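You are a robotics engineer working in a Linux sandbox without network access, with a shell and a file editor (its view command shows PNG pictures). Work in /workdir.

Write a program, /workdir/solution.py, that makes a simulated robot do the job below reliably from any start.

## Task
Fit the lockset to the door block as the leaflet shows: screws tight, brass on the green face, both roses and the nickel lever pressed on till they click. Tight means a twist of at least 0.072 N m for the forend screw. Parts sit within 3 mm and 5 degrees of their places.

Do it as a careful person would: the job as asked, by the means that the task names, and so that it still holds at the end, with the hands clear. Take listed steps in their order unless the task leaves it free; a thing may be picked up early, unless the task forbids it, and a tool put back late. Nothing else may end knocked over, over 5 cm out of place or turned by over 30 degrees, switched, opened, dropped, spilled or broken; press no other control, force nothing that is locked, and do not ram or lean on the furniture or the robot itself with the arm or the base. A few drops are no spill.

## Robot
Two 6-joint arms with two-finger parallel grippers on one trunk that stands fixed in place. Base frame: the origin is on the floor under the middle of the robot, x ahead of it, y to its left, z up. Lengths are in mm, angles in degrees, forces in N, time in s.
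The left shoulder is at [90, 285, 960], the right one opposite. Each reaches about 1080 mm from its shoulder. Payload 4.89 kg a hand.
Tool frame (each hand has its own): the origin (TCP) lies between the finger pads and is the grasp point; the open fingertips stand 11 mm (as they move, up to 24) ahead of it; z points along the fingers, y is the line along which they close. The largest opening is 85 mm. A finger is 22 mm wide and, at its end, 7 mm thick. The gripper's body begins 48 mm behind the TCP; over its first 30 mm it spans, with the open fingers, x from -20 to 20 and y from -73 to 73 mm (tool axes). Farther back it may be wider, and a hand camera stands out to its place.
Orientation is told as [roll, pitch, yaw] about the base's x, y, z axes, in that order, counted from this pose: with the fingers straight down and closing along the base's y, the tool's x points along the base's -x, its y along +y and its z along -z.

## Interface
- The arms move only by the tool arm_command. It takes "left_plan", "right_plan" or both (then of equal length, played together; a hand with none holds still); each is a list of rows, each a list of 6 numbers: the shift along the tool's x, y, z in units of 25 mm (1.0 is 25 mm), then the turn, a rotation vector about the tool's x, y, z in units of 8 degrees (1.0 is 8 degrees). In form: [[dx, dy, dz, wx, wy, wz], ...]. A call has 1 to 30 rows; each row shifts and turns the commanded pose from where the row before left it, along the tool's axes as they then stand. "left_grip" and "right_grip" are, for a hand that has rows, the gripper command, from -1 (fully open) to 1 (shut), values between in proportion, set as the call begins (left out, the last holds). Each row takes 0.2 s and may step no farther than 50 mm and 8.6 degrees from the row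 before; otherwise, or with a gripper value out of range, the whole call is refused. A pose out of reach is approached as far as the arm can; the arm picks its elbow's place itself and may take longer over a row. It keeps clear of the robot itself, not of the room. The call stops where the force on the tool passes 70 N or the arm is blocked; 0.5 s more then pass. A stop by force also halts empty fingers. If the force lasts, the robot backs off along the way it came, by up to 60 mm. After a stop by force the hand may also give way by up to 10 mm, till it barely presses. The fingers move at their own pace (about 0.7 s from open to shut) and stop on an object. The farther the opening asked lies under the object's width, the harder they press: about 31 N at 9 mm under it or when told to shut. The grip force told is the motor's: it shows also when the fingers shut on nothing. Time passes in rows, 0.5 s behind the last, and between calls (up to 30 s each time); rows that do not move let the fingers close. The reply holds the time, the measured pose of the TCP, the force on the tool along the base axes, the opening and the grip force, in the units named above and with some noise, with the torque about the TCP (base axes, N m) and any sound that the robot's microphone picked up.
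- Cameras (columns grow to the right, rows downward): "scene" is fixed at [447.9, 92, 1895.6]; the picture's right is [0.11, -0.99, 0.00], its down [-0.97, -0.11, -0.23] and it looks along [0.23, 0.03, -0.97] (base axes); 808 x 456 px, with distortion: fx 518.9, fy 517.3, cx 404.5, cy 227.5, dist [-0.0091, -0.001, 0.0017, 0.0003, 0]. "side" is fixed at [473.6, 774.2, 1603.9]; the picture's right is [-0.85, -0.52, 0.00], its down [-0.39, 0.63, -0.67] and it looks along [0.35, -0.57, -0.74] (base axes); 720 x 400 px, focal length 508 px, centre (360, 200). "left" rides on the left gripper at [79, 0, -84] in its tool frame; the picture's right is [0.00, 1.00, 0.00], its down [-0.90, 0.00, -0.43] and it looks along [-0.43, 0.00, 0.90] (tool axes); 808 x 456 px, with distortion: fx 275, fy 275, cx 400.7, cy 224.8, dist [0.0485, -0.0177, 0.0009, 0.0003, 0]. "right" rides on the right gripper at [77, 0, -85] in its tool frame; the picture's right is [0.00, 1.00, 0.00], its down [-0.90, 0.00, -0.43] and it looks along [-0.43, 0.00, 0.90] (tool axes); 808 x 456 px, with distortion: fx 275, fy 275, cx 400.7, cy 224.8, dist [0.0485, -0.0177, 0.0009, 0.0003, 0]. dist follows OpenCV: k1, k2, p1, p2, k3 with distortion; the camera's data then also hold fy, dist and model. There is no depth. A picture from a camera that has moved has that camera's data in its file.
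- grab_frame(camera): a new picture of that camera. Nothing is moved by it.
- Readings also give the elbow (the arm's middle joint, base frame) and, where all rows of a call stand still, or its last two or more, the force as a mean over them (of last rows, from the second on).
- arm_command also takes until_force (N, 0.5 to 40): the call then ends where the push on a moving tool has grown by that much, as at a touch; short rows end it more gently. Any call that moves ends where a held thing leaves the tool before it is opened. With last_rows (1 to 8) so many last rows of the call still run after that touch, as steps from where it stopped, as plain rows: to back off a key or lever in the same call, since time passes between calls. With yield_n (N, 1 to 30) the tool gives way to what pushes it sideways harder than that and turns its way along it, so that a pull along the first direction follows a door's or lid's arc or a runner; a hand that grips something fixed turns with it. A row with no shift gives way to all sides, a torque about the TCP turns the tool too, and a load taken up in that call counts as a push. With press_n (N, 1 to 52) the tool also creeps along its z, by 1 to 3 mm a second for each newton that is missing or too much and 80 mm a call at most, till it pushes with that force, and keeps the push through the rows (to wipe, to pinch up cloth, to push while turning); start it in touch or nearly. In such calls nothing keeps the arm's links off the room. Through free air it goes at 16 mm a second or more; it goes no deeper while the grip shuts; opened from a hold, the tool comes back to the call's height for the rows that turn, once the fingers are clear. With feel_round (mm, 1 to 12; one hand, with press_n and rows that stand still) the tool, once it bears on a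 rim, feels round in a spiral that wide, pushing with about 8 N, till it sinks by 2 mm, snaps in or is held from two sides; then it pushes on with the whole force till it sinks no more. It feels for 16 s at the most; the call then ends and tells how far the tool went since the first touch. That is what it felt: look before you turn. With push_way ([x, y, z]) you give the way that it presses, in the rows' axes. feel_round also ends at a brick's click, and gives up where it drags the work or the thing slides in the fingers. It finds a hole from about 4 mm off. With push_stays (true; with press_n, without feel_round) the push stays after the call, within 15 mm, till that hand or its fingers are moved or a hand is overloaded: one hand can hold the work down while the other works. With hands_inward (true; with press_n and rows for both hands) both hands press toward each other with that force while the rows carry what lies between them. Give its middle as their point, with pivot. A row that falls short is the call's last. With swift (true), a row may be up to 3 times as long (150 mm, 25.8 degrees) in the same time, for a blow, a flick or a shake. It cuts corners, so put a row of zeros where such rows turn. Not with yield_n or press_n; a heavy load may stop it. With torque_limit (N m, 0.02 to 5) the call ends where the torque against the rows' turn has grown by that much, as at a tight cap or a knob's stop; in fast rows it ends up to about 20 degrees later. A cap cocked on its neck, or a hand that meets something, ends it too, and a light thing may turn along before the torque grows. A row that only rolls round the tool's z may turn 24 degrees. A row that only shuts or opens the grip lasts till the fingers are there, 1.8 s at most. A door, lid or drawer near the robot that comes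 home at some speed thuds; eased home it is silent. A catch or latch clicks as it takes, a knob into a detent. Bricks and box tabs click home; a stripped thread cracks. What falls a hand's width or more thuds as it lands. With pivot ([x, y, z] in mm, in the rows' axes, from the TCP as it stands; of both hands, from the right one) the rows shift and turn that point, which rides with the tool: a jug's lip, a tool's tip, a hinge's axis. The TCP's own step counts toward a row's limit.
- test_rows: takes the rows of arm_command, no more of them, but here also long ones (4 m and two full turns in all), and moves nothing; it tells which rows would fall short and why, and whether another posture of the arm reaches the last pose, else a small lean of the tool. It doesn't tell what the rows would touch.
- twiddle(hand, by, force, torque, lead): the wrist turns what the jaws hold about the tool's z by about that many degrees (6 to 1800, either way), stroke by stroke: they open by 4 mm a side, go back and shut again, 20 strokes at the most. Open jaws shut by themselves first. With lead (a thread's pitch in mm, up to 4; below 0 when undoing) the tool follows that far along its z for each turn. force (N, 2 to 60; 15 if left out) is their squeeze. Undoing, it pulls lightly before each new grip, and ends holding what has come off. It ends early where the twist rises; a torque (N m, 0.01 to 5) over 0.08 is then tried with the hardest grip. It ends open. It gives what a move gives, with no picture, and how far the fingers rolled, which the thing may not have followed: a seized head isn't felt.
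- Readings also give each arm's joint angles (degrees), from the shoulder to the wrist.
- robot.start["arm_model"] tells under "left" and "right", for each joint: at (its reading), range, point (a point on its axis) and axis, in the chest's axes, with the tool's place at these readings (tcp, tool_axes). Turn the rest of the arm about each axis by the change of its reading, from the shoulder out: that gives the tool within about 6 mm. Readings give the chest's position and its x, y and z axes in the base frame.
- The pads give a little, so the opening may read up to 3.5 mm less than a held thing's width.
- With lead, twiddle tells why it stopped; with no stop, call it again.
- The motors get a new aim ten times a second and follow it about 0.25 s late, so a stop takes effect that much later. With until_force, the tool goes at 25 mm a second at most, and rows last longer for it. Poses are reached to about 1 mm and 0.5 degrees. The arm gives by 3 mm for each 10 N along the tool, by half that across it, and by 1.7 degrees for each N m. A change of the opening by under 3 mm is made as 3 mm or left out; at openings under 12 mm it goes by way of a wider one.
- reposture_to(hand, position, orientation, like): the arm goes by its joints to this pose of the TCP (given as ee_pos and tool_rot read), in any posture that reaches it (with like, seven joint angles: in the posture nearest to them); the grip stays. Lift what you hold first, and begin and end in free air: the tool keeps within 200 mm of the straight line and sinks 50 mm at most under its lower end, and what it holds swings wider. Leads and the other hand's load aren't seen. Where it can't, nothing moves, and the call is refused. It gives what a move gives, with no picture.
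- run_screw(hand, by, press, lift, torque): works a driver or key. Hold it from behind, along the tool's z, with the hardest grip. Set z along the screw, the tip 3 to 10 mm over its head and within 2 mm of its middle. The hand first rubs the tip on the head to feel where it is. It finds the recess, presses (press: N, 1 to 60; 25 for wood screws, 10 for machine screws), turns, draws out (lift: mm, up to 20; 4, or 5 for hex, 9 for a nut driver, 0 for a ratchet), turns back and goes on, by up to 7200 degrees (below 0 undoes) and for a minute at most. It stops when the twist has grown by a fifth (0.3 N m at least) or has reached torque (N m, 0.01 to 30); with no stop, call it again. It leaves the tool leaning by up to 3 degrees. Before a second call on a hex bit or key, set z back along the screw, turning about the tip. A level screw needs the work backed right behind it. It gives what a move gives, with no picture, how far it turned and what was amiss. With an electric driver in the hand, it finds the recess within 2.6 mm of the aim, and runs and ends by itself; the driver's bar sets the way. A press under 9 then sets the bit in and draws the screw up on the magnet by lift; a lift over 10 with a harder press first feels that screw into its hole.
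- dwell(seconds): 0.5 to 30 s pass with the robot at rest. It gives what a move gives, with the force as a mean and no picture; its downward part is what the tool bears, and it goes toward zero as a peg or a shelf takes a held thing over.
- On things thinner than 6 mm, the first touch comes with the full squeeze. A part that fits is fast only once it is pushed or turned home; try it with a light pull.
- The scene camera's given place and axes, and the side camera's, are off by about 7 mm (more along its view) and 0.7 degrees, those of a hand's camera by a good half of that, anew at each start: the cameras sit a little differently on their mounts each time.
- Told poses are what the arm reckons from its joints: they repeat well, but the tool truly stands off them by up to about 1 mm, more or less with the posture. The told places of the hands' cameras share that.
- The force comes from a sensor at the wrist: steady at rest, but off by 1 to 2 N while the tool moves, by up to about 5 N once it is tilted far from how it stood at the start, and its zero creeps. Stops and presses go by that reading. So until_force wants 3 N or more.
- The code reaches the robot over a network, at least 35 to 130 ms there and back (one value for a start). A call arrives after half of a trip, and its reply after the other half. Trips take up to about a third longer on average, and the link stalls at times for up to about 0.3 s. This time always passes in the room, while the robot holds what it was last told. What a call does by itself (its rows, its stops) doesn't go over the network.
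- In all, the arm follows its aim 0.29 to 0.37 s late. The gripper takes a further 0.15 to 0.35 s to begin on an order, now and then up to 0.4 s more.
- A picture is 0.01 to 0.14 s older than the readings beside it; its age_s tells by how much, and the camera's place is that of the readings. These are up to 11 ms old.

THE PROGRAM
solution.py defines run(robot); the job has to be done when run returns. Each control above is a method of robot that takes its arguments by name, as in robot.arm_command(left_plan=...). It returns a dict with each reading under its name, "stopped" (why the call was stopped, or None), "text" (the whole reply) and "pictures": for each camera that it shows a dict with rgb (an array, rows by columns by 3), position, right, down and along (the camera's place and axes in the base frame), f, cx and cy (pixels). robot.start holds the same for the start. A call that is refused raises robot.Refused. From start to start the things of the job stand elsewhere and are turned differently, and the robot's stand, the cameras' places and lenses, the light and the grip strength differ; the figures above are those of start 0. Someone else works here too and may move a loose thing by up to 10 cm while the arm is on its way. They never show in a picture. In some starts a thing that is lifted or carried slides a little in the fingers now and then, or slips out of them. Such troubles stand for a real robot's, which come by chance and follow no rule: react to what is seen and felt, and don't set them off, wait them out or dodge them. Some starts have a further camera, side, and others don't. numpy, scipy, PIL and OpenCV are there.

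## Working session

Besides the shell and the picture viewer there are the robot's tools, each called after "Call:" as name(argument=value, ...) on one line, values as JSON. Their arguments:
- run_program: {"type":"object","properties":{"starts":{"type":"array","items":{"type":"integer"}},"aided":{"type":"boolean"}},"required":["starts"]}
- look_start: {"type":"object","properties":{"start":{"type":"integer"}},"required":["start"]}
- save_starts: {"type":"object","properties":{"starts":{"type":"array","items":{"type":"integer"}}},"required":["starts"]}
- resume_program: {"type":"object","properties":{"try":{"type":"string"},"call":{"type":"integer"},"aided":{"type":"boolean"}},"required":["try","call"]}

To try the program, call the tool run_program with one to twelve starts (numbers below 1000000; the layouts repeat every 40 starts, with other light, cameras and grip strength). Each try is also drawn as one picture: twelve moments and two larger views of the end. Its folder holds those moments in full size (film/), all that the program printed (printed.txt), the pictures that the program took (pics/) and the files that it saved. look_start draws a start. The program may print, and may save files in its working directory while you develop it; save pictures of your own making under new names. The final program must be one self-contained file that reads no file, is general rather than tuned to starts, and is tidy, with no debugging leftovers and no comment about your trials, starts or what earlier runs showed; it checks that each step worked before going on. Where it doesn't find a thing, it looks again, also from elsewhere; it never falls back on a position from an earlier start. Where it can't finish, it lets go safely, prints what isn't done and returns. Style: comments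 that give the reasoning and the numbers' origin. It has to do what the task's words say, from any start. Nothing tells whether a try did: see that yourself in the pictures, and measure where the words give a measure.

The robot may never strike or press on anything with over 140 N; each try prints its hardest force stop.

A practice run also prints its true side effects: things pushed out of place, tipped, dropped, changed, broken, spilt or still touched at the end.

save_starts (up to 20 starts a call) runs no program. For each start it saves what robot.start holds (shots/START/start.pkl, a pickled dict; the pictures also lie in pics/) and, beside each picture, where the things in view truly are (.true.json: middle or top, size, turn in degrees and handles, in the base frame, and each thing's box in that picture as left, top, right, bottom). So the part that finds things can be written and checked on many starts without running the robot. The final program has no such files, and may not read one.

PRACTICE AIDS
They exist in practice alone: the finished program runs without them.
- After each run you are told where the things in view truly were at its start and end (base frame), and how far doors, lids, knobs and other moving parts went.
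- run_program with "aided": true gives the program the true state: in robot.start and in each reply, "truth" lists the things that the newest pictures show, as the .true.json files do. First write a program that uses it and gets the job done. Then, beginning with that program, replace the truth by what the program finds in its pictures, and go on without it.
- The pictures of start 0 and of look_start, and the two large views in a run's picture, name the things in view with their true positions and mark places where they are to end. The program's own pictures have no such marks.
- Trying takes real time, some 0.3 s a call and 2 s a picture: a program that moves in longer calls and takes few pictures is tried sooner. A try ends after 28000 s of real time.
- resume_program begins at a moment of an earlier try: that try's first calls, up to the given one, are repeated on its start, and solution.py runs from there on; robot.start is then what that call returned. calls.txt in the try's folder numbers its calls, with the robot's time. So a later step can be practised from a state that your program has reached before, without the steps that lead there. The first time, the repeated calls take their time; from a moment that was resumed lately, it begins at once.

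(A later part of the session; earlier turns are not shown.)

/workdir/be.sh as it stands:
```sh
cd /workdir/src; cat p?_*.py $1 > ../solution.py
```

```bash
cd /workdir; cat src/p7_job.py
```

```text
# ---------------------------------------------------------------------------
# The job.
# ---------------------------------------------------------------------------

# Where a part catches on a rim, the aim is tried again this far off, in case of a steady error.
NUDGES = [(0, 0), (0, 0), (0.7, 0), (-0.7, 0), (0, 0.7), (0, -0.7)]
SNAP_FORCE = 36.0    # the roses snap at about 20 N and the nickel lever at 27 N
HELD_FORCE = 24.0    # what a part can be pushed with before it slides between the pads
SCREW_TORQUE = 0.09  # the 0.072 N m asked for, plus twice the noise of the wrist's sensor
SCREW_LIMIT = 0.18   # a twist that the thread bears without harm
SCREW_LEAD = 0.8     # the head sinks by 5 mm in a good six turns
STROKE = 64.0        # degrees, in eight rows
SCREW_CLEAR = 22.0   # from a seated head, the fingertips are then clear of the bolts
HEAD_HEIGHT = 3.5    # a seated head over the door; the pads slip off its dome unless they reach 2.6 mm down
ROUND_HEAD = 14.0    # the opening in which the fingers go round a head


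def stroke_about(head, lean):
    """The tool's poses in one clockwise stroke, with the shut fingertips on the screw's head whose axes these are.

    A longer stroke would bring a finger to the deadbolt.  The more the hand leans about its closing
    line, the nearer the head is to the pads' lower corner, where they reach farthest down its side.
    """
    leaning = turn(Y, -lean) @ shift(-min(2 * lean, 9), 0, -fingertip(0))
    return np.array([head @ turn(Z, angle) @ leaning for angle in np.linspace(-STROKE / 2, STROKE / 2, 9)])


def lowest(tool):
    """The height of the lowest corner of the fingertips as they go round a head."""
    return carry(tool, np.c_[CORNERS * (11, ROUND_HEAD / 2 + 7), np.full(4, fingertip(ROUND_HEAD))])[:, 2].min()


@contextlib.contextmanager
def trying(grasp):
    """A grasp that leads to trouble becomes less likely to be chosen again."""
    try:
        yield
    except Trouble:
        grasp.cost += 3
        raise


class Fitter(Eyes):
    """The steps of the job.  Each raises Trouble if it did not work, and leaves things so that it can be tried again."""

    block_was = None   # where the slotted block stood before it was slid aside

    def close_on(self, hand, part, grasp):
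        """From just behind a grasp, go in and shut the fingers; come back if that goes amiss."""
        start, tool = self.tool(hand), self.where(part) @ grasp.pose
        self.straight(hand, tool @ shift(0, 0, 10 - BACK))
        if part.shape is SCREW:
            # The pads must reach within a millimetre of the table, so they feel for it.
            self.settle(hand, tool @ shift(0, 0, -8), until_force=6)
            if self.straight(hand, shift(0, 0, -3) @ tool, 2, until_force=4):
                self.straight(hand, shift(0, 0, 0.5) @ self.tool(hand))
        else:
            self.straight(hand, tool, 5, until_force=7, still=2)
        if apart(self.tool(hand), tool)[0] < 3.5:
            least = 1.5 if part.shape is SCREW and not grasp.fits else grasp.width - 3.5
            if least < self.grip(hand, 0) < grasp.width + 3:
                return
            self.grip(hand, grasp.opening)
        self.straight(hand, start)
        raise Trouble(f"the {hand} hand got no proper hold of the {part.name}")

    def let_go(self, hand, grasp):
        self.grip(hand, grasp.opening)
        self.straight(hand, self.tool(hand) @ shift(0, 0, -BACK))

    def take(self, part, hand, grasp, pose):
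        """Take hold of a lying thing.  Returns False if the last look shows it moved, so that a new plan is needed."""
        self.park(OTHER[hand])
        self.move(hand, pose @ grasp.pose @ shift(0, 0, -BACK), grasp.opening)
        part.pose, pictures = pose, [self.snap(hand)]
        self.review(pictures, but=part)
        seen = self.refit(part, pictures)
        if seen.share < FAINTLY:
            part.misses.append(pose)
            part.lose(pose)
            return False
        part.pose = seen.pose
        distance, angle = apart(pose @ grasp.pose, seen.pose @ grasp.pose)
        if distance > 5 or angle > 8:
            return False
        try:
            self.close_on(hand, part, grasp)
        except Trouble:
            part.misses.append(pose)
            part.lose(pose)
            raise
        part.pose, part.hand, part.grasp, part.misses = None, hand, grasp.but(grasp.pose), []
        return True

    def put(self, part, pose):
        """Lower a held thing to the table at this pose, and let go of it."""
        hand, grasp = part.hand, part.grasp
        self.straight(hand, shift(0, 0, -3) @ pose @ grasp.pose, 4, until_force=4)
        part.pose, part.hand = shift(*(self.where(part) - pose)[:2, 3], 0) @ pose, None
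        self.let_go(hand, grasp)

    def lay_down(self, part, regrasp=True):
        """Lay a held part on a free spot; for a regrasp, on one from which it can be taken well."""
        poses = self.places(part)[:12]
        if regrasp:
            poses.sort(key=lambda pose: -self.chain(part, pose)[0])
        self.park(OTHER[part.hand])
        for pose in poses:
            try:
                self.move(part.hand, shift(0, 0, 22) @ pose @ part.grasp.pose)
            except NoWay:
                continue
            return self.put(part, pose)
        raise Trouble(f"there is no place to lay the {part.name} down")

    def hand_over(self, part, taker, grasp, pose):
        giver = part.hand
        self.move(giver, pose @ part.grasp.pose)
        self.gauge(part, [self.snap(giver)])
        if self.agree(part.grasp, grasp):
            self.move(taker, self.where(part) @ grasp.pose @ shift(0, 0, -BACK), grasp.opening)
            self.gauge(part, [self.snap(giver), self.snap(taker)])
            self.close_on(taker, part, grasp)
            given, part.hand, part.grasp = part.grasp, taker, grasp.but(grasp.pose)
            self.let_go(giver, given)

    def stayed(self, part):
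        """Whether a part that was lost at its hole has stayed in it."""
        if part.lost_at is None or np.linalg.norm(
                carry(inv(self.door @ part.home), part.lost_at)[:2] - part.shape.middle[:2]) > 15:
            return False
        if part.shape is not SCREW:
            return self.inspect(part) is not None
        out = self.feel_head(*self.over_screw(part))
        if out > 7:   # one that lies across the hole comes to 5 mm
            part.pose, part.fitted = self.door @ part.home @ shift(0, 0, out), True
        return part.fitted

    def fetch(self, part):
        """Get a part into a hand, so held that it can be put home."""
        for _ in range(12):
            if self.where(part) is None and not self.stayed(part):
                self.find(part)
            if part.fitted:
                return
            chain = self.chain(part)[1]
            if not part.hand:
                step = chain[0] if chain else self.any_pick(part)
                with trying(step[1]):
                    taken = self.take(part, *step)
                if taken:
                    self.straight(part.hand, shift(0, 0, part.grasp.lift) @ self.tool(part.hand), 12)
            elif not chain:
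                self.lay_down(part)
            elif len(chain) > 1:
                with trying(chain[1][1]):
                    self.hand_over(part, *chain[1])
            else:
                return
        raise Trouble(f"the {part.name} could not be taken in a way that lets it be fitted")

    def any_pick(self, part):
        """The best way to take a part at all, to lay it down where there is more room; if need be, with less berth."""
        for less in (0, 3):
            picks = self.picks(part, part.grasps + part.nips, part.pose, [s.grown(-less) for s in self.solids(but=part)])
            if picks:
                hand, grasp = max(picks, key=lambda pick: min(picks[pick][0], 14) - pick[1].cost)
                return hand, grasp, picks[hand, grasp][1]
        part.lose(part.pose)
        raise Trouble(f"no hand can get at the {part.name}")

    def present(self, part):
        """Bring a held part before its hole.  Returns the twin of its home that the arm gets to best."""
        ease = self.fit_ease(part.hand, part, part.grasp, self.solids(but=part))
        if ease.max() <= 0:
            raise NoWay(f"the {part.name} is not so held that it can be put home")
        homes = self.homes(part)
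        home = homes[np.argmax(ease - [apart(home, self.where(part))[1] / 20 for home in homes])]
        self.move(part.hand, home @ shift(0, 0, part.stroke + AHEAD) @ part.grasp.pose)
        return home

    def aim(self, part):
        """Measure a held part against the door, seen from both hands.  Returns its home as its own arm reckons it."""
        hand, balls = part.hand, part.shape.balls
        lead = balls[balls[:, 2] - balls[:, 3] < (balls[:, 2] - balls[:, 3]).min() + 3, :3]
        points = np.r_[lead[::1 + len(lead) // 12], balls[::1 + len(balls) // 6, :3]]
        home = self.present(part)
        for _ in range(3):
            # One camera cannot tell how far away a thing is, so the other hand's looks from the side.
            thought = self.where(part)
            sight = unit(carry(thought, points).mean(0) - (self.tool(hand) @ self.lenses[hand])[:3, 3])
            try:
                pictures = [self.look([OTHER[hand]], carry(thought, points), 150, -0.3 * Z,
                                      across=[1.2 * sight, 0.9 * home[:3, 2]], but=part)]
            except NoWay:
                pictures = []
            pictures.append(self.snap(hand))
            correction = [self.register(picture, part) for picture in pictures][-1]
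            if not self.gauge(part, pictures, correction):
                raise Trouble(f"the {part.name} cannot be made out in the hand")
            distance, angle = apart(thought, self.where(part))
            self.park(OTHER[hand])
            home = self.present(part)
            if distance < 4 and angle < 4:
                break
        return inv(correction) @ home

    def push(self, part, home, force):
        """Push a held part along its way home, with this force at most.  Returns how far from home it stays."""
        # The arm gives by 0.3 mm a newton.  A screw only has to stand in its hole: it sinks on by itself.
        end = part.short if part.shape is SCREW else -1 - 0.3 * force
        way = carry(inv(home), self.where(part)[:3, 3])[2] - end
        self.straight(part.hand, shift(-way * home[:3, 2]) @ self.tool(part.hand), 4, until_force=force)
        return carry(inv(home), self.where(part)[:3, 3])[2]

    def insert(self, part):
        """Put a held part into its hole, and let go of it there."""
        hand, snaps, screw = part.hand, self.snaps, part.shape is SCREW
        enough = part.short + (5 if screw else 2)
        for nudge in NUDGES:
            self.stop_backing()
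            home = self.aim(part) @ shift(*nudge, 0)
            self.back(part)
            tip = inv(part.grasp.pose) @ shift(0, 0, -24) if screw else None
            self.settle(hand, home @ shift(0, 0, part.stroke) @ part.grasp.pose, tip, until_force=6)
            out = self.push(part, home, 4 if screw else 8)
            # A screw would only tip over between the pads; the others can feel their way in.
            for _ in range(0 if screw else 3):
                if out > enough:
                    self.press(hand, -home[:3, 2], 12, 4, feel_round=3)
                    before, out = out, self.push(part, home, 8)
                    if out > before - 1.5:
                        break
            if out < enough:
                break
            self.straight(hand, shift(home[:3, 2] * (part.stroke + AHEAD - out)) @ self.tool(hand), 10)
        else:
            raise Trouble(f"the {part.name} does not go in")
        if not screw:
            self.push(part, home, HELD_FORCE if part.short else 14)
            part.fast |= self.snaps > snaps
        part.pose, part.hand, part.fitted = self.door @ part.home @ shift(0, 0, 0 if part.fast else part.short), None, True
        self.let_go(hand, part.grasp)

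    def press_on(self, part, hand, force, **options):
        """Press a fitted part toward the door with the fingertips."""
        ease, touch, opening = self.presses(part, hand)
        if ease <= 0:
            raise NoWay(f"the {hand} hand cannot get at the {part.name} to press it")
        home = self.door @ part.home
        out = home[:3, 2]
        self.move(hand, shift(part.pose[:3, 3] - home[:3, 3] + 18 * out) @ touch, opening)
        self.straight(hand, shift(-4 * out) @ touch, 3, until_force=7)
        self.press(hand, -out, force, **options)

    def draw_back(self, hand, part):
        # A press leaves the commanded pose up to 18 mm deeper than the tool, so the first move falls short.
        away = shift(22 * part.pose[:3, 2]) @ self.tool(hand)
        for _ in range(2):
            self.straight(hand, away)

    def back(self, part):
        """The brass lever sits loose, and must be held against the nickel lever's push."""
        if part.shape is NICKEL_LEVER and not self.backing:
            hand = OTHER[part.fitters[0]]
            self.press_on(self.parts[6], hand, SNAP_FORCE + 4, push_stays=True)
            self.backing = hand

    def stop_backing(self):
        hand, self.backing = self.backing, None
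        if hand:
            self.draw_back(hand, self.parts[6])

    def press_home(self, part):
        """Press a fitted part home, and listen for its snap."""
        self.back(part)
        hand = max(part.fitters, key=lambda hand: self.presses(part, hand)[0])
        self.park(OTHER[hand])
        snaps = self.snaps
        self.press_on(part, hand, SNAP_FORCE if part.short else 15)
        part.fast |= self.snaps > snaps
        self.draw_back(hand, part)

    def over_screw(self, screw):
        """Bring a hand over a screw's hole.  Returns the hand, and its stroke about the seated head.

        The fingers close across the door, which keeps them off the bolts.  At the end of its reach
        the hand leans toward its shoulder instead.
        """
        top, along = (self.door @ screw.home)[:3, 3], self.door[:3, 0]
        for lean in np.arange(0, 12, 0.5):
            ways = []
            for hand in HANDS:
                inward = (ARM_BASE * (1, -1 if hand == "left" else 1, 1) - top) * (X + Y)
                stroke = stroke_about(frame(top, -Z, inward if lean else along * (along @ inward)), lean)
                ways.append((leeway(joints_for(hand, shift(0, 0, SCREW_CLEAR) @ stroke)).min(), hand, stroke))
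            ease, hand, stroke = max(ways, key=lambda way: way[0])
            if ease > 0:
                self.park(OTHER[hand])
                self.move(hand, shift(0, 0, SCREW_CLEAR) @ stroke[-1], 30)
                return hand, shift(top - carry(self.register(self.snap(hand), screw), top)) @ stroke
        raise NoWay(f"the {screw.name} is out of reach")

    def feel(self, hand, seat, opening, depth):
        """Lower the fingertips over a screw's hole until they touch something, by so much below seat at most."""
        self.grip(hand, opening)
        self.settle(hand, shift(0, 0, 12) @ seat, until_force=5)
        self.straight(hand, shift(0, 0, -depth) @ seat, 2, until_force=4)

    def feel_head(self, hand, stroke):
        """Returns how high a screw's head stands over its seat: -4 on the bare forend."""
        self.feel(hand, stroke[-1], 0, 4)
        out = (self.tool(hand) - stroke[-1])[2, 3]
        self.straight(hand, shift(0, 0, SCREW_CLEAR) @ stroke[-1])
        return out

    def feel_door(self, hand, stroke):
        """Returns the height of the door's edge beside a screw, and leaves the open fingers round its head."""
        self.feel(hand, stroke[-1], ROUND_HEAD, HEAD_HEIGHT + 3)
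        self.play(hand, [shift(0, 0, -1) @ self.tool(hand)], still=2)   # after the touch, the hand has given way
        door = lowest(self.tool(hand))
        found = abs(door - self.door[2, 3]) < 2.3
        self.straight(hand, shift(0, 0, 4 if found else SCREW_CLEAR) @ self.tool(hand))
        if not found:
            raise Trouble("the fingers do not get down round the screw's head")
        return door

    def hover(self, hand, pose, low, high):
        """Bring the tool over a pose, with its fingertips between two heights.

        A move of under a millimetre is left out or overdone, so it gets there in hops.
        """
        pose = shift(0, 0, (low + high) / 2 - lowest(pose)) @ pose
        for _ in range(10):
            tool = self.tool(hand)
            if low < lowest(tool) < high and np.linalg.norm((tool - pose)[:2, 3]) < 0.7 and apart(tool, pose)[1] < 1:
                break
            goal = line(tool, pose, 5)[2]
            self.play(hand, [shift(0, 0, 3) @ goal, goal], still=2)

    def centre(self, hand, stroke, at):
        """Move a stroke toward where the pinched head has drawn the tool from its pose with this index."""
        closing = stroke[at, :3, 1] * (X + Y)
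        stroke[:, :3, 3] += 0.7 * closing * (closing @ (self.tool(hand) - stroke[at])[:3, 3])

    def ratchet(self, hand, stroke, margin, count, torque, out=0.0):
        """Turn a screw between the fingers, in so many strokes at most.  Returns whether the twist rose so high.

        The fingertips must not rub on the door.  They keep a margin over it, and more while the head
        still stands out.  A mere roll keeps the tool's height; a leaning tool is lifted to turn back.
        """
        door, stopped = self.feel_door(hand, stroke), None
        lift = shift(0, 0, 0 if np.allclose(stroke[0, :3, 2], -Z) else 3)
        for done in range(count):
            if self.play(hand, [*lift @ stroke[::-1], stroke[0]], start=stroke[-1], until_force=15):
                break
            spare = max(out - 1.5 - SCREW_LEAD * done * STROKE / 360, 0)
            self.hover(hand, stroke[0], door + margin - 0.2, door + margin + 0.2 + spare)
            if not 7 < self.grip(hand, 0) < 11:
                break
            self.centre(hand, stroke, 0)
            stopped = self.play(hand, stroke[1:], start=stroke[0], torque_limit=torque)
            if stopped:
                break
            if self.opening(hand) > 7:
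                self.centre(hand, stroke, -1)
            self.grip(hand, ROUND_HEAD)
        stiff = "torque" in str(stopped) and self.opening(hand) > 7
        self.grip(hand, ROUND_HEAD)
        self.straight(hand, shift(0, 0, SCREW_CLEAR) @ self.tool(hand))
        return stiff

    def tighten(self, screw):
        """Run a screw in between the fingers until its head is down, and go on until its twist is felt to be enough."""
        hand, stroke = self.over_screw(screw)
        out = self.feel_head(hand, stroke)
        for margin in (0.5, 0.45, 0.35, 0.25, 0.2):
            if out > 1.3:
                self.ratchet(hand, stroke, margin, math.ceil(out / SCREW_LEAD * 360 / STROKE), SCREW_TORQUE, out)
                out = self.feel_head(hand, stroke)
            if -2 < out <= 1.3 and not screw.fast:
                # The pads slip at little more than the twist asked for, but each stroke gains a little even so.
                # After many such strokes, half the margin will do for a weak grip.
                self.ratchet(hand, stroke, margin, 16, SCREW_LIMIT)
                screw.fast = self.ratchet(hand, stroke, margin, 3, SCREW_TORQUE - 0.009 * (margin < 0.4))
                out = self.feel_head(hand, stroke)
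        screw.pose = self.door @ screw.home @ shift(0, 0, 0 if screw.fast else out)
        if out <= -2:
            screw.lose(screw.pose)
        if not screw.fast:
            raise Trouble(f"the {screw.name} " + ("does not get tight" if screw.fitted else "is not in its hole"))

    def fasten(self, part):
        """Get a part that sits in the door home and fast, and see that it is."""
        out, most = 0, 2.3 if part in self.parts[6:] else 1.5   # the levers have 1.5 mm of play between them
        for tries in range(4):
            if out > most or not part.fast:
                self.press_home(part)
            self.stop_backing()
            out = self.inspect(part)
            if out is None:
                part.lose(part.pose)
                raise Trouble(f"the {part.name} has not stayed in the door")
            # What is home and does not snap under three full presses has snapped before.
            part.fast |= tries > 1 and out < most - 0.5
            if part.fast and out < most:
                return
        raise Trouble(f"the {part.name} does not go home")

    def square(self, lever):
        """A lever has some 3 degrees of play on the spindle.  A pinch low on its handle leaves it hanging straight."""
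        grasps = [pinch((75, 0, 46), side * Y, -Z, tilt, 8, 18.7, spare=20, lift=0)
                  for side in (-1, 1) for tilt in range(-60, 61, 15)]
        picks = self.picks(lever, grasps, lever.pose, self.solids(but=lever))
        if picks:
            hand, grasp = max(picks, key=lambda pick: picks[pick][0])
            self.park(OTHER[hand])
            self.move(hand, lever.pose @ grasp.pose @ shift(0, 0, -BACK), grasp.opening)
            self.close_on(hand, lever, grasp)
            self.let_go(hand, grasp)

    def locate(self, thing):
        if thing.pose is not None:
            seen = self.refit(thing, [self.look_at(thing, thing.pose)])
            thing.pose = seen.pose
            if seen.share < LIKELY:
                thing.lose(seen.pose)
        if thing.pose is None:
            self.find(thing)

    def slide(self, thing, goals, cost):
        """Slide a thing over the table to one of these poses, barely lifted."""
        hand, grasp, twin, goal = self.shove(thing, goals, cost / 5)
        if self.take(thing, hand, grasp, thing.pose @ twin):
            self.straight(hand, shift(0, 0, 1.5) @ self.tool(hand))
            self.straight(hand, shift(0, 0, 1.5) @ goal @ twin @ grasp.pose, 6, until_force=15)
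            self.put(thing, shift(0, 0, -1.5) @ self.where(thing))
        self.locate(thing)

    def clear_way(self, part):
        """The brass lever's handle hangs down as it goes in, and the empty block may stand in its way."""
        block, sweep = self.furniture[2], self.sweep(part)
        if part.shape is not BRASS_LEVER or part.hand:
            return
        self.locate(block)
        for _ in range(5):
            if gaps(block.shape, block.pose[None], sweep)[0] > 3:
                return
            self.block_was = block.pose if self.block_was is None else self.block_was
            goals, cost = self.near(block.pose, 160, 3000)
            free = gaps(block.shape, goals, sweep) > 7
            self.slide(block, goals[free], cost[free])
        raise Trouble(f"the {block.name} stays in the {part.name}'s way")

    def put_back(self):
        """Slide the block back, unless it is well within the 5 cm and 30 degrees allowed."""
        block = self.furniture[2]
        for _ in range(4 * (self.block_was is not None)):
            self.locate(block)
            offs = [apart(block.pose, was) for was in self.block_was @ block.shape.twins]
            twin = np.argmin([angle for _, angle in offs])
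            if offs[twin][0] < 40 and offs[twin][1] < 20:
                return
            self.slide(block, *self.near(self.block_was @ block.shape.twins[twin], 36, 600))

    def pair_screws(self):
        """The screws are alike: give each the hole that it is taken to more easily."""
        screws = self.parts[1:3]
        if all(screw.pose is not None and not screw.fitted for screw in screws):
            worths = []
            for _ in range(2):
                worths.append(sum(max(self.chain(screw)[0], -20) for screw in screws))
                screws[0].pose, screws[1].pose = screws[1].pose, screws[0].pose
            if worths[1] > worths[0]:
                screws[0].pose, screws[1].pose = screws[1].pose, screws[0].pose

    def fit_part(self, part):
        if part is self.parts[1]:
            self.pair_screws()
        if not part.fitted:
            self.clear_way(part)
            self.fetch(part)
        if not part.fitted:
            try:
                self.insert(part)
            except Trouble:
                if part.hand:   # after a second failure in one hold, it is taken anew
                    part.grasp.fits, part.grasp.failed = not part.grasp.failed, True
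                raise
        if part.shape is not SCREW:
            self.fasten(part)
        elif not part.fast:
            self.tighten(part)

    def persist(self, step, *arguments, tries=6):
        """Try a step until it works.  Returns whether it did."""
        for _ in range(tries):
            try:
                self.stop_backing()
                step(*arguments)
                return True
            except Trouble as trouble:
                print(f"Trouble: {trouble}.")
        return False

    def clear_hands(self):
        for hand in HANDS:
            if self.held(hand):
                self.lay_down(self.held(hand), regrasp=False)
        for hand in HANDS:
            self.park(hand)

    def work(self):
        """Do the job.  Returns the names of the parts that are not done."""
        to_do = list(self.parts)
        if self.persist(self.survey, tries=2):
            # The green face is the left one, so the left hand backs the brass lever.
            self.parts[7].fitters = ("right",)
            while to_do and self.persist(self.fit_part, to_do[0], tries=12):
                to_do.pop(0)
            self.persist(self.clear_hands, tries=3)
            if not to_do:
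                self.persist(self.square, self.parts[7], tries=2)
            self.persist(self.put_back, tries=3)
            # Nothing but friction holds the cylinder, and the hands have been at work close by it.
            if not to_do and not self.persist(self.fit_part, self.parts[4]):
                to_do.append(self.parts[4])
        self.persist(self.clear_hands, tries=3)
        return [part.name for part in to_do]


def run(robot):
    left = Fitter(robot).work()
    print("Not done: " + ", ".join(left) + "." if left else "The lockset is fitted.")
```

```bash
cd /workdir; sh be.sh dev.py; cat src/dev.py | head -120
```

```text
# ---- DEV ----
import pickle,time,traceback
np.set_printoptions(precision=1,suppress=True,linewidth=250)
CEN={'brass lever':(45.5,0,-15.5),'nickel lever':(45.5,0,27.75),'thumbturn cylinder':(0,0,-9),'mortise lock':(0,0,-30.3),'forend screw':(0,0,-12),'brass rose':(0,0,5),'nickel rose':(0,0,5),'leaflet':(96,0,0),'tool block':(42,0,159),'slotted block':(0,0,22),'drilled block':(0,0,9)}
GRIP=[]; LOG=open('log.txt','w'); DEPTH=[0]; B=[None]
def log(*a): print(f"{B[0].calls:4d} {B[0].now['time']:6.0f}",' '*DEPTH[0]+' '.join(str(x) for x in a),file=LOG,flush=True)
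def short(x):
    if isinstance(x,Part): return x.name
    if isinstance(x,np.ndarray) and x.shape==(4,4): return str(x[:3,3])
    if isinstance(x,Grasp): return f'G(w{x.width:.0f} z{x.pose[:3,2].round(2).tolist()} f{int(x.fits)})'
    if isinstance(x,Fit): return f'Fit({x.pose[:3,3]} {x.share:.2f} n{x.count})'
    if isinstance(x,(float,np.floating)): return f'{x:.1f}'
    if isinstance(x,Picture): return f'pic{x.n}{x.hand[0]}'
    if isinstance(x,(list,tuple)): return '['+' '.join(short(y) for y in x[:4])+']'
    if isinstance(x,np.ndarray) and x.size>6: return 'arr'
    return str(x)
_fit=fit; FITS=[]
def fit(shape,pose,pictures,spread,others=(),axes=None):
    f=_fit(shape,pose,pictures,spread,others,axes); FITS.append((f,pose,shape,pictures,spread,list(others),axes)); del FITS[:-20]; return f
class Dev(Fitter):
    calls=0; npic=0
    def __init__(s,robot):
        B[0]=s; s.truths={}; s.shots=[]; s.cases=[]; super().__init__(robot)
    def call(s,control,**a):
        s.calls+=1
        try: r=super().call(control,**a)
        except Trouble as e:
            h=a.get('hand') or ('left' if 'left_plan' in a else 'right'); log('!! SLIP?',h,s.tool(h)[:3,3],'door',carry(inv(s.door),s.tool(h)[:3,3]),s.now.get('stopped'),s.now.get('heard'),[l[:40] for l in s.now['text'].split('\n') if 'row' in l],len(a.get(h+'_plan',[]))); raise
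        finally:
            for t in s.now.get('truth',[]) if control=='grab_frame' else []:
                L=s.truths.setdefault(t['name'],[])
                if t['name']!='forend screw': L.clear()
                L[:]=[t]+[u for u in L if np.linalg.norm(np.subtract(t['centre'],u['centre']))>3]
        if control!='grab_frame':
            keys=('time','left_','right_','chest','left j','right j','pictures','truth')
            ex=' | '.join(l for l in r['text'].split('\n') if not l.startswith(keys))
            ex=ex.replace('the force on the tool changed by as much as was asked; the commanded pose now lies on the row\'s line, as far along as the tool got','TOUCH')
            h=a.get('hand') or ('left' if 'left_plan' in a else 'right')
            GRIP.append(r[h+'_grip_force'])
            if ex.strip() or 'press_n' in a: log('*',h[0],s.tool(h)[:3,3],'F',r[h+'_contact_force'],'T',r[h+'_ft_torque'][2],'op',s.opening(h),ex[:330])
        return r
    def snap(s,h):
        p=super().snap(h); p.n=s.npic; s.npic+=1
        shot=dict(s.now['pictures'][h]); shot['rgb']=cv2.imencode('.png',shot['rgb'])[1]
        s.shots.append((h,shot,[(x.pose,x.size,x.corner) for x in p.robot_solids])); return p
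    def err(s,part,pose):
        n='forend screw' if part.shape is SCREW else part.name; m='electric cross screwdriver' if n=='tool block' else n
        if pose is None or n not in CEN or not s.truths.get(m): return ''
        c=carry(pose,CEN[n]); return 'E'+str(min((c-t['centre'] for t in s.truths[m]),key=np.linalg.norm))
    def state(s):
        return dict(door=s.door,mounts=s.mounts,lenses=s.lenses,glare=s.glare,unknown=s.unknown,block_was=s.block_was,parts=[(p.pose,p.fitted,p.fast,p.lost_at) for p in s.parts+s.furniture])
    def dump(s): pickle.dump(dict(shots=s.shots,cases=s.cases,state=s.state(),truths=s.truths),open('dump.pkl','wb'))
def wrap(name):
    f=getattr(Fitter,name)
    def g(s,*a,**k):
        part=next((x for x in a if isinstance(x,Part)),None); quiet=name in ('remeasure','stayed','gauge','register','refit','push','ratchet','feel_head','chain','seek','grip')
        if name=='fit_part' and not any(s.held(h) for h in HANDS): pickle.dump(s.state(),open(f'state{s.calls}.pkl','wb'))
        if not quiet: log('>',name,*[short(x) for x in a])
        DEPTH[0]+=1
        try: r=f(s,*a,**k)
        except Trouble as e: log('!',name,e); raise
        finally: DEPTH[0]-=1
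        if name in ('gauge','register','refit','inspect'):
            F,pose,shape,pics,spread,others,axes=FITS[-1] if FITS else (None,)*7
            if F is not None: s.cases.append(dict(kind=name,part=part.name,pose=pose,fit=F.pose,share=F.share,pics=[(p.n,p.pose) for p in pics],spread=spread,axes=axes,others=[(x.pose,x.size,x.corner) for x in others],shape=([(x.pose,x.size,x.corner) for x in shape.solids],[(x.pose,x.size,x.corner) for x in shape.marks])))
            c=f'c{len(s.cases)-1}'
            if name=='refit': log('refit',part.name,c,short(a[1]),short(r),s.err(part,r.pose))
            elif name=='register': log('reg',c,short(a[0]),f'{F.share:.2f} n{F.count}',step_of(inv(axes)@r@axes))
            elif name=='gauge': log('gauge',c,short(a[1]),f'{F.share:.2f} n{F.count} step',step_of(inv(pose)@F.pose),'rel',step_of(inv(min(s.homes(part),key=lambda H:apart(H,F.pose)[1]))@F.pose),s.err(part,F.pose))
            else: log('inspect',c,short(r),f'{F.share:.2f} n{F.count}',s.err(part,part.pose),[t['centre'] for t in s.truths.get(part.name,[])])
        elif name=='seek': log('seek',part.name,len(a[1]),short(part.pose),s.err(part,part.pose))
        elif name=='remeasure': log('remeasure',short(a[1]),short(a[2]),short(r),'tilt',short(np.degrees(np.arccos(np.clip(r.pose[2,2],-1,1)))),s.err(part,r.pose))
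        elif name=='ratchet':
            T=s.robot.grab_frame(camera=a[0]).get('truth',[]); s.calls+=1; log(name,*a[2:5],'=',r,'n',len(s.lows),'hops',s.hops,'lean %.1f door %.2f low %.2f..%.2f fxy %.1f'%(s.lean,DOORZ[0],min(s.lows,default=9),max(s.lows[-8:],default=9),max(s.fxy[-8:],default=0)),'g',max(GRIP[-6:]),[t['yaw'] for t in T if 'forend screw' in t['name'] and np.linalg.norm(np.subtract(t['centre'],a[1][4,:3,3]))<60])
        elif name=='feel_head': log(name,'%.2f'%r,'top %.2f'%(r+a[1][4,2,3]-fingertip(0)))
        elif name=='chain': log('chain',short(r[0]),''.join(x[0][0] for x in r[1] or []))
        elif quiet: log(name,*[short(x) for x in a],'=',short(r))
        return r
    setattr(Dev,name,g)
_settle=Fitter.settle
def settle(s,h,pose,point=None,**o):
    r=_settle(s,h,pose,point,**o); log('settle',step_of(inv(pose@(np.eye(4) if point is None else point))@s.tool(h)@(np.eye(4) if point is None else point)),r); return r
Dev.settle=settle
for n in 'survey seek remeasure stayed find refit register gauge inspect take put lay_down hand_over aim push insert press_on press_home ratchet feel_head tighten square fasten slide clear_way put_back fit_part chain grip'.split(): wrap(n)
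_fd=Fitter.feel_door; DOORZ=[None]
def feel_door(s,h,stroke):
    r=_fd(s,h,stroke); DOORZ[0]=r; s.lows=[]; s.hops=0; s.fz=[]; s.fxy=[]; s.lean=np.degrees(np.arccos(min(-stroke[0,2,2],1))); return r
Dev.feel_door=feel_door
_play=Fitter.play; HOV=[0]
def play(s,h,poses,*a,**k):
    r=_play(s,h,poses,*a,**k); F=s.now[h+'_contact_force']
    if k.get('start') is not None or HOV[0]:
        kind='hop' if HOV[0] else 'ret' if 'until_force' in k else 'stroke'; s.hops+=HOV[0]; low=lowest(s.tool(h))-DOORZ[0]
        if kind=='stroke': s.lows.append(low); s.fxy.append(np.hypot(*F[:2]))
        log('grip c',kind,'low %.2f'%low,(s.tool(h)-poses[-1])[:2,3],F,s.now[h+'_ft_torque'][2],s.opening(h))
    return r
Dev.play=play
_hover=Fitter.hover
def hover(s,*a):
    HOV[0]=1
    try: _hover(s,*a)
    finally: HOV[0]=0
Dev.hover=hover
_cand=candidates
def candidates(shape,*a,**k):
    r=_cand(shape,*a,**k); log('cand',[f'{f.share:.2f}@{carry(f.pose,shape.middle)[:2].round()}' for f in r[:4]]); return r
STATE=None; CALL0=0
def run(robot):
    b=Dev(robot) if STATE is None else None; t=time.process_time()
    try:
        if STATE is not None:
            st=pickle.loads(STATE); robot.start.setdefault('pictures',{}); b=Dev(robot); b.calls+=CALL0
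            for p,v in zip(b.parts+b.furniture,st.pop('parts')): p.pose,p.fitted,p.fast,p.lost_at=v
            b.__dict__.update(st); b.survey=lambda:None; fp=b.fit_part; done=[p for p in b.parts if p.fitted and p.fast]
            b.fit_part=lambda p: None if p in done else fp(p)
        left=b.work(); print('LEFT',left,'time',b.now['time'],'calls',b.calls,'pics',b.npic,'cpu',round(time.process_time()-t))
        if b.truths:
            b.call('grab_frame',camera='scene'); bad=[]
            for p in b.parts:
```

Call:
run_program(starts=[15,16,17,18,19,20,21,22], aided=true)

```text
start 15: the program ran to its end; ended at 2004 s after 927 calls; force stops 0; side effects: none; picture: runs/068_start15/film.png
truly, at the start (base frame, mm): mortise lock middle [833.0, 502.0, 780.0], turned -88.0 degrees; brass lever middle [737.0, 643.0, 729.0], turned -18.0 degrees; thumbturn cylinder middle [937.0, 413.0, 757.0], turned -143.0 degrees; forend screw middle [625.0, 185.0, 723.0], turned -81.0 degrees; forend screw middle [810.0, 253.0, 723.0], turned 180.0 degrees; brass rose middle [902.0, 744.0, 725.0], turned 173.0 degrees; nickel rose middle [668.0, 66.0, 725.0], turned -69.0 degrees; nickel lever middle [757.0, 56.0, 729.0], turned -94.0 degrees
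truly, at the end (base frame, mm): mortise lock middle [770.0, 380.0, 869.0], turned -90.0 degrees; brass lever middle [800.0, 397.0, 797.0], turned -82.0 degrees; thumbturn cylinder middle [743.0, 367.0, 842.0], turned 90.0 degrees; forend screw middle [702.0, 380.0, 892.0], turned -148.0 degrees; forend screw middle [838.0, 380.0, 892.0], turned 84.0 degrees; brass rose middle [800.0, 407.0, 843.0], turned 180.0 degrees; nickel rose middle [800.0, 353.0, 843.0], turned -180.0 degrees; nickel lever middle [800.0, 319.0, 797.0], turned -177.0 degrees
truly, parts that move: way bar (green end pushed in: it drives in; red: o slides from -5 (shut) to 5 (open) mm: 5 at the start, 5 to 5 on the way, 5 at the end; electric cross screwdriver shaft turns from 0 (shut) to 360 (open) degrees: -0 at the start, -0 to -0 on the way, -0 at the end
LEFT [] time 2003.7 calls 926 pics 85 cpu 72
OFF [] grip 38.7

start 16: the program ran to its end; ended at 1971 s after 905 calls; force stops 0; side effects: none; picture: runs/068_start16/film.png
truly, at the start (base frame, mm): mortise lock middle [838.0, 132.0, 780.0], turned -92.0 degrees; brass lever middle [754.0, 249.0, 729.0], turned -1.0 degrees; thumbturn cylinder middle [597.0, -180.0, 757.0], turned -146.0 degrees; forend screw middle [654.0, 105.0, 723.0], turned 152.0 degrees; forend screw middle [612.0, -43.0, 723.0], turned -159.0 degrees; brass rose middle [779.0, 388.0, 725.0], turned -122.0 degrees; nickel rose middle [884.0, -157.0, 725.0], turned 96.0 degrees; nickel lever middle [697.0, -375.0, 729.0], turned -116.0 degrees; drilled block middle [680.0, -200.0, 729.0], turned -90.0 degrees
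truly, at the end (base frame, mm): mortise lock middle [770.0, -20.0, 869.0], turned -90.0 degrees; brass lever middle [800.0, -3.0, 797.0], turned -96.0 degrees; thumbturn cylinder middle [743.0, -33.0, 842.0], turned -90.0 degrees; forend screw middle [702.0, -20.0, 892.0], turned 112.0 degrees; brass rose middle [800.0, 7.0, 843.0], turned 180.0 degrees; nickel rose middle [800.0, -47.0, 843.0], turned 0.0 degrees; nickel lever middle [801.0, -81.0, 797.0], turned -3.0 degrees
truly, parts that move: way bar (green end pushed in: it drives in; red: o slides from -5 (shut) to 5 (open) mm: 5 at the start, 5 to 5 on the way, 5 at the end; electric cross screwdriver shaft turns from 0 (shut) to 360 (open) degrees: -0 at the start, -0 to -0 on the way, -0 at the end
LEFT [] time 1970.7 calls 904 pics 77 cpu 57
OFF [] grip 43.7

start 17: the program ran to its end; ended at 1848 s after 854 calls; force stops 0; side effects: none; picture: runs/068_start17/film.png
truly, at the start (base frame, mm): mortise lock middle [857.0, 211.0, 780.0], turned -99.0 degrees; brass lever middle [657.0, 223.0, 729.0], turned 11.0 degrees; thumbturn cylinder middle [617.0, 33.0, 757.0], turned 70.0 degrees; forend screw middle [926.0, 51.0, 723.0], turned 174.0 degrees; forend screw middle [643.0, -274.0, 723.0], turned -43.0 degrees; brass rose middle [855.0, 442.0, 725.0], turned -46.0 degrees; nickel rose middle [786.0, -29.0, 725.0], turned 82.0 degrees; nickel lever middle [746.0, -312.0, 729.0], turned -99.0 degrees
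truly, at the end (base frame, mm): mortise lock middle [770.0, 80.0, 869.0], turned -90.0 degrees; brass lever middle [801.0, 97.0, 797.0], turned -53.0 degrees; thumbturn cylinder middle [743.0, 67.0, 842.0], turned 90.0 degrees; forend screw middle [838.0, 80.0, 892.0], turned -128.0 degrees; forend screw middle [702.0, 80.0, 892.0], turned -149.0 degrees; brass rose middle [800.0, 107.0, 843.0], turned 0.0 degrees; nickel rose middle [800.0, 53.0, 843.0], turned 0.0 degrees; nickel lever middle [800.0, 19.0, 797.0], turned -1.0 degrees
truly, parts that move: way bar (green end pushed in: it drives in; red: o slides from -5 (shut) to 5 (open) mm: 5 at the start, 5 to 5 on the way, 5 at the end; electric cross screwdriver shaft turns from 0 (shut) to 360 (open) degrees: -0 at the start, -0 to -0 on the way, -0 at the end
LEFT [] time 1847.6 calls 853 pics 75 cpu 56
OFF [] grip 30.5

start 18: the program ran to its end; ended at 1870 s after 863 calls; force stops 0; side effects: none; picture: runs/068_start18/film.png
truly, at the start (base frame, mm): mortise lock middle [931.0, 270.0, 780.0], turned -139.0 degrees; brass lever middle [951.0, 440.0, 729.0], turned -35.0 degrees; thumbturn cylinder middle [600.0, 237.0, 757.0], turned -106.0 degrees; forend screw middle [813.0, 397.0, 723.0], turned 103.0 degrees; forend screw middle [871.0, 86.0, 723.0], turned 41.0 degrees; brass rose middle [1078.0, 511.0, 725.0], turned 54.0 degrees; nickel rose middle [720.0, 99.0, 725.0], turned -178.0 degrees; nickel lever middle [504.0, 25.0, 729.0], turned -131.0 degrees; electric cross screwdriver middle [680.0, -70.0, 879.0], turned -133.0 degrees; cross screwdriver middle [624.0, -132.0, 821.0], turned -133.0 degrees; way bar (green end pushed in: it drives in; red: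 o middle [677.0, -66.0, 828.0], slid to 5.0 (shut -5.0, open 5.0); electric cross screwdriver shaft middle [681.0, -70.0, 775.0], turned to -0.0 degrees (shut 0.0, open 360.0); tool block middle [652.0, -101.0, 755.0], turned -133.0 degrees
truly, at the end (base frame, mm): mortise lock middle [813.0, 219.0, 869.0], turned -135.0 degrees; brass lever middle [846.0, 210.0, 797.0], turned -117.0 degrees; thumbturn cylinder middle [785.0, 230.0, 842.0], turned 45.0 degrees; forend screw middle [765.0, 268.0, 892.0], turned 97.0 degrees; brass rose middle [854.0, 218.0, 843.0], turned 135.0 degrees; nickel rose middle [815.0, 179.0, 843.0], turned 135.0 degrees; nickel lever middle [790.0, 156.0, 797.0], turned 137.0 degrees
truly, parts that move: way bar (green end pushed in: it drives in; red: o slides from -5 (shut) to 5 (open) mm: 5 at the start, 5 to 5 on the way, 5 at the end; electric cross screwdriver shaft turns from 0 (shut) to 360 (open) degrees: -0 at the start, -0 to -0 on the way, -0 at the end
Trouble: the nickel lever has slipped out of the left hand.
Trouble: the left hand was stopped on its way: out of reach.
Trouble: the nickel lever has slipped out of the left hand.
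LEFT [] time 1870.2 calls 862 pics 105 cpu 96
OFF [] grip 43.9

start 19: the program ran to its end; ended at 1859 s after 872 calls; force stops 0; side effects: none; picture: runs/068_start19/film.png
truly, at the start (base frame, mm): mortise lock middle [873.0, 268.0, 780.0], turned -110.0 degrees; brass lever middle [651.0, 320.0, 729.0], turned 0.0 degrees; thumbturn cylinder middle [611.0, 79.0, 757.0], turned 179.0 degrees; forend screw middle [725.0, -59.0, 723.0], turned 165.0 degrees; forend screw middle [804.0, -313.0, 723.0], turned -85.0 degrees; brass rose middle [869.0, 503.0, 725.0], turned 102.0 degrees; nickel rose middle [821.0, -66.0, 725.0], turned -163.0 degrees; nickel lever middle [697.0, -272.0, 729.0], turned -72.0 degrees; drilled block middle [680.0, -100.0, 729.0], turned -90.0 degrees
truly, at the end (base frame, mm): mortise lock middle [770.0, 80.0, 869.0], turned -90.0 degrees; brass lever middle [800.0, 97.0, 797.0], turned -98.0 degrees; thumbturn cylinder middle [743.0, 67.0, 842.0], turned -90.0 degrees; forend screw middle [838.0, 80.0, 892.0], turned -133.0 degrees; forend screw middle [702.0, 80.0, 892.0], turned -152.0 degrees; brass rose middle [800.0, 107.0, 843.0], turned -180.0 degrees; nickel rose middle [800.0, 53.0, 843.0], turned -180.0 degrees; nickel lever middle [800.0, 19.0, 797.0], turned -3.0 degrees
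truly, parts that move: way bar (green end pushed in: it drives in; red: o slides from -5 (shut) to 5 (open) mm: 5 at the start, 5 to 5 on the way, 5 at the end; electric cross screwdriver shaft turns from 0 (shut) to 360 (open) degrees: -0 at the start, -0 to -0 on the way, -0 at the end
LEFT [] time 1859.0 calls 871 pics 74 cpu 56
OFF [] grip 35.6

start 20: the program ran to its end; ended at 1759 s after 796 calls; force stops 0; side effects: none; picture: runs/068_start20/film.png
truly, at the start (base frame, mm): mortise lock middle [855.0, 284.0, 780.0], turned -118.0 degrees; brass lever middle [659.0, 252.0, 729.0], turned -13.0 degrees; thumbturn cylinder middle [795.0, -175.0, 757.0], turned -151.0 degrees; forend screw middle [801.0, 183.0, 723.0], turned 99.0 degrees; forend screw middle [621.0, -269.0, 723.0], turned 160.0 degrees; brass rose middle [914.0, 479.0, 725.0], turned -176.0 degrees; nickel rose middle [631.0, 53.0, 725.0], turned -84.0 degrees; nickel lever middle [704.0, -301.0, 729.0], turned -105.0 degrees; electric cross screwdriver middle [923.0, -215.0, 879.0], turned -90.0 degrees; cross screwdriver middle [924.0, -299.0, 821.0], turned -90.0 degrees; way bar (green end pushed in: it drives in; red: o middle [918.0, -215.0, 828.0], slid to 5.0 (shut -5.0, open 5.0); electric cross screwdriver shaft middle [924.0, -215.0, 775.0], turned to -0.0 degrees (shut 0.0, open 360.0); drilled block middle [680.0, -100.0, 729.0], turned -90.0 degrees; tool block middle [924.0, -258.0, 755.0], turned -90.0 degrees
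truly, at the end (base frame, mm): mortise lock middle [770.0, 80.0, 869.0], turned -90.0 degrees; brass lever middle [800.0, 97.0, 797.0], turned -100.0 degrees; thumbturn cylinder middle [743.0, 67.0, 842.0], turned -90.0 degrees; forend screw middle [838.0, 80.0, 892.0], turned -128.0 degrees; brass rose middle [800.0, 107.0, 843.0], turned 180.0 degrees; nickel rose middle [800.0, 53.0, 843.0], turned 0.0 degrees; nickel lever middle [801.0, 19.0, 797.0], turned -2.0 degrees
truly, parts that move: way bar (green end pushed in: it drives in; red: o slides from -5 (shut) to 5 (open) mm: 5 at the start, 5 to 5 on the way, 5 at the end; electric cross screwdriver shaft turns from 0 (shut) to 360 (open) degrees: -0 at the start, -0 to -0 on the way, -0 at the end
Trouble: there is no free way for the left hand.
Trouble: the nickel rose has slipped out of the right hand.
Trouble: the nickel rose has slipped out of the right hand.
LEFT [] time 1759.0 calls 795 pics 87 cpu 66
OFF [] grip 41.7

start 21: the program ran to its end; ended at 1869 s after 861 calls; force stops 0; side effects: none; picture: runs/068_start21/film.png
truly, at the start (base frame, mm): mortise lock middle [845.0, 143.0, 780.0], turned -70.0 degrees; brass lever middle [664.0, 196.0, 729.0], turned 6.0 degrees; thumbturn cylinder middle [612.0, -132.0, 757.0], turned -49.0 degrees; forend screw middle [766.0, -496.0, 723.0], turned -71.0 degrees; forend screw middle [694.0, 96.0, 723.0], turned 94.0 degrees; brass rose middle [716.0, 377.0, 725.0], turned -8.0 degrees; nickel rose middle [957.0, -110.0, 725.0], turned 30.0 degrees; nickel lever middle [675.0, -360.0, 729.0], turned -77.0 degrees
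truly, at the end (base frame, mm): mortise lock middle [770.0, -20.0, 869.0], turned -90.0 degrees; brass lever middle [800.0, -3.0, 797.0], turned -103.0 degrees; thumbturn cylinder middle [743.0, -33.0, 842.0], turned 90.0 degrees; forend screw middle [838.0, -20.0, 892.0], turned -161.0 degrees; forend screw middle [702.0, -20.0, 892.0], turned 110.0 degrees; brass rose middle [800.0, 7.0, 843.0], turned 0.0 degrees; nickel rose middle [800.0, -47.0, 843.0], turned 0.0 degrees; nickel lever middle [800.0, -81.0, 797.0], turned -2.0 degrees
truly, parts that move: way bar (green end pushed in: it drives in; red: o slides from -5 (shut) to 5 (open) mm: 5 at the start, 5 to 5 on the way, 5 at the end; electric cross screwdriver shaft turns from 0 (shut) to 360 (open) degrees: -0 at the start, -0 to -0 on the way, -0 at the end
LEFT [] time 1869.2 calls 860 pics 74 cpu 57
OFF [] grip 38.7

start 22: the program ran to its end; ended at 1873 s after 841 calls; force stops 0; side effects: none; picture: runs/068_start22/film.png
truly, at the start (base frame, mm): mortise lock middle [872.0, 173.0, 780.0], turned -97.0 degrees; brass lever middle [698.0, 234.0, 729.0], turned -17.0 degrees; thumbturn cylinder middle [641.0, 118.0, 757.0], turned 100.0 degrees; forend screw middle [927.0, -8.0, 723.0], turned -93.0 degrees; forend screw middle [746.0, -78.0, 723.0], turned 178.0 degrees; brass rose middle [670.0, 422.0, 725.0], turned -1.0 degrees; nickel rose middle [594.0, -62.0, 725.0], turned -144.0 degrees; nickel lever middle [656.0, -323.0, 729.0], turned -76.0 degrees; drilled block middle [680.0, -150.0, 729.0], turned -90.0 degrees; electric cross screwdriver middle [936.0, -160.0, 879.0], turned -57.0 degrees
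truly, at the end (base frame, mm): mortise lock middle [770.0, 30.0, 869.0], turned -90.0 degrees; brass lever middle [800.0, 47.0, 797.0], turned -112.0 degrees; thumbturn cylinder middle [744.0, 17.0, 842.0], turned -90.0 degrees; forend screw middle [702.0, 30.0, 892.0], turned -166.0 degrees; brass rose middle [800.0, 57.0, 843.0], turned 0.0 degrees; nickel rose middle [800.0, 3.0, 843.0], turned -180.0 degrees; nickel lever middle [801.0, -31.0, 797.0], turned -1.0 degrees
truly, parts that move: way bar (green end pushed in: it drives in; red: o slides from -5 (shut) to 5 (open) mm: 5 at the start, 5 to 5 on the way, 5 at the end; electric cross screwdriver shaft turns from 0 (shut) to 360 (open) degrees: -0 at the start, -0 to -0 on the way, -0 at the end
Trouble: the nickel rose has slipped out of the right hand.
Trouble: the brass rose has slipped out of the left hand.
LEFT [] time 1872.9 calls 840 pics 85 cpu 66
OFF [] grip 36.7
```

```bash
cd /workdir; for s in 18 20 22; do echo == $s; grep -n -E '!|heard: thud' runs/068_start$s/log.txt | sed -E 's/ +/ /g' | cut -c1-260; done; ./sc 068_start15 068_start16 068_start17 068_start18 068_start19 068_start20 068_start21 068_start22 | grep -E '==|ratchet 0.. 3 |ratchet 0.[0-4]|!' | cut -c1-110
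```

```text
== 18
672: 709 1492 !! SLIP? left [493.4 40.6 791.6] door [ -98.6 -352.9 -109.1] stopped in row 5 (left hand): the held thing left the tool; the commanded pose is now the measured one snap ['stopped in row 5 (left hand): the held t'] 5
673: 709 1492 ! fit_part the nickel lever has slipped out of the left hand
683: 720 1523 ! seek the left hand was stopped on its way: out of reach
684: 720 1523 ! find the left hand was stopped on its way: out of reach
685: 720 1523 ! fit_part the left hand was stopped on its way: out of reach
712: 753 1612 !! SLIP? left [725.2 72.8 884.1] door [ 42.6 -166.2 -16.6] stopped in row 22 (left hand): the held thing left the tool; the commanded pose is now the measured one thud ['stopped in row 22 (left hand): the held '] 22
713: 753 1612 ! hand_over the nickel lever has slipped out of the left hand
714: 753 1612 ! fit_part the nickel lever has slipped out of the left hand
== 20
63: 73 218 ! take there is no free way for the left hand
64: 73 218 ! fit_part there is no free way for the left hand
569: 588 1249 !! SLIP? right [803.6 7.2 857.4] door [ 33.3 -73. -42.7] stopped in row 30 (right hand): the held thing left the tool; the commanded pose is now the measured one None ['stopped in row 30 (right hand): the held'] 30
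570: 588 1249 ! aim the nickel rose has slipped out of the right hand
571: 588 1249 ! insert the nickel rose has slipped out of the right hand
572: 588 1249 ! fit_part the nickel rose has slipped out of the right hand
595: 610 1308 !! SLIP? right [922.1 27.1 973.7] door [151.8 -52.7 73.6] stopped in row 23 (right hand): the held thing left the tool; the commanded pose is now the measured one thud ['stopped in row 23 (right hand): the held'] 30
596: 610 1308 ! hand_over the nickel rose has slipped out of the right hand
597: 610 1308 ! fit_part the nickel rose has slipped out of the right hand
== 22
627: 636 1362 !! SLIP? right [784.1 -42.4 845.4] door [ 14.1 -72.9 -55. ] stopped in row 14 (right hand): the held thing left the tool; the commanded pose is now the measured one None ['stopped in row 14 (right hand): the held'] 18
628: 636 1362 ! aim the nickel rose has slipped out of the right hand
629: 636 1362 ! insert the nickel rose has slipped out of the right hand
630: 636 1362 ! fit_part the nickel rose has slipped out of the right hand
706: 708 1540 !! SLIP? left [668.3 423.2 792.1] door [-101.8 392.6 -108.3] stopped in row 5 (left hand): the held thing left the tool; the commanded pose is now the measured one snap ['stopped in row 5 (left hand): the held t'] 5
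707: 708 1540 ! fit_part the brass rose has slipped out of the left hand
== 068_start15
382 ratchet 0.5 3 0.09 = True n 1 hops 7 lean 0.0 door 900.07 low 0.47..0.47 fxy 0.2 g 37.8 [84.0]
680 ratchet 0.5 3 0.09 = True n 1 hops 5 lean 0.0 door 899.88 low 0.38..0.38 fxy 0.9 g 38.0 [-148.0]
== 068_start16
387 ratchet 0.5 3 0.09 = True n 1 hops 1 lean 0.0 door 899.72 low 0.46..0.46 fxy 0.7 g 42.9 [139.0]
692 ratchet 0.5 3 0.09 = True n 1 hops 3 lean 0.0 door 900.01 low 0.48..0.48 fxy 1.0 g 43.1 [112.0]
== 068_start17
378 ratchet 0.5 3 0.09 = True n 1 hops 5 lean 0.0 door 900.06 low 0.66..0.66 fxy 0.9 g 30.0 [-128.0]
665 ratchet 0.5 3 0.09 = True n 1 hops 7 lean 0.0 door 900.14 low 0.64..0.64 fxy 1.1 g 29.5 [-149.0]
== 068_start18
287 ratchet 0.5 3 0.09 = True n 1 hops 3 lean 0.0 door 899.89 low 0.48..0.48 fxy 0.2 g 42.8 [162.0]
566 ratchet 0.5 3 0.09 = True n 1 hops 3 lean 0.0 door 900.07 low 0.60..0.60 fxy 0.2 g 43.2 [97.0]
== 068_start19
383 ratchet 0.5 3 0.09 = True n 1 hops 3 lean 0.0 door 900.28 low 0.58..0.58 fxy 0.2 g 35.2 [-133.0]
683 ratchet 0.5 3 0.09 = True n 1 hops 8 lean 0.0 door 899.88 low 0.48..0.48 fxy 0.0 g 34.4 [-152.0]
== 068_start20
306 ratchet 0.5 3 0.09 = True n 1 hops 4 lean 0.0 door 899.89 low 0.37..0.37 fxy 1.2 g 40.6 [-128.0]
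576 ratchet 0.5 3 0.09 = True n 1 hops 2 lean 0.0 door 900.13 low 0.41..0.41 fxy 1.3 g 40.9 [128.0]
== 068_start21
341 ratchet 0.5 3 0.09 = True n 1 hops 4 lean 0.0 door 900.16 low 0.21..0.21 fxy 0.1 g 38.0 [-161.0]
657 ratchet 0.5 3 0.09 = True n 1 hops 4 lean 0.0 door 900.18 low 0.31..0.31 fxy 0.6 g 38.0 [110.0]
== 068_start22
320 ratchet 0.5 3 0.09 = True n 1 hops 2 lean 0.0 door 899.87 low 0.65..0.65 fxy 0.5 g 36.1 [116.0]
624 ratchet 0.5 3 0.09 = True n 1 hops 2 lean 0.0 door 899.90 low 0.56..0.56 fxy 0.5 g 36.0 [-166.0]
```

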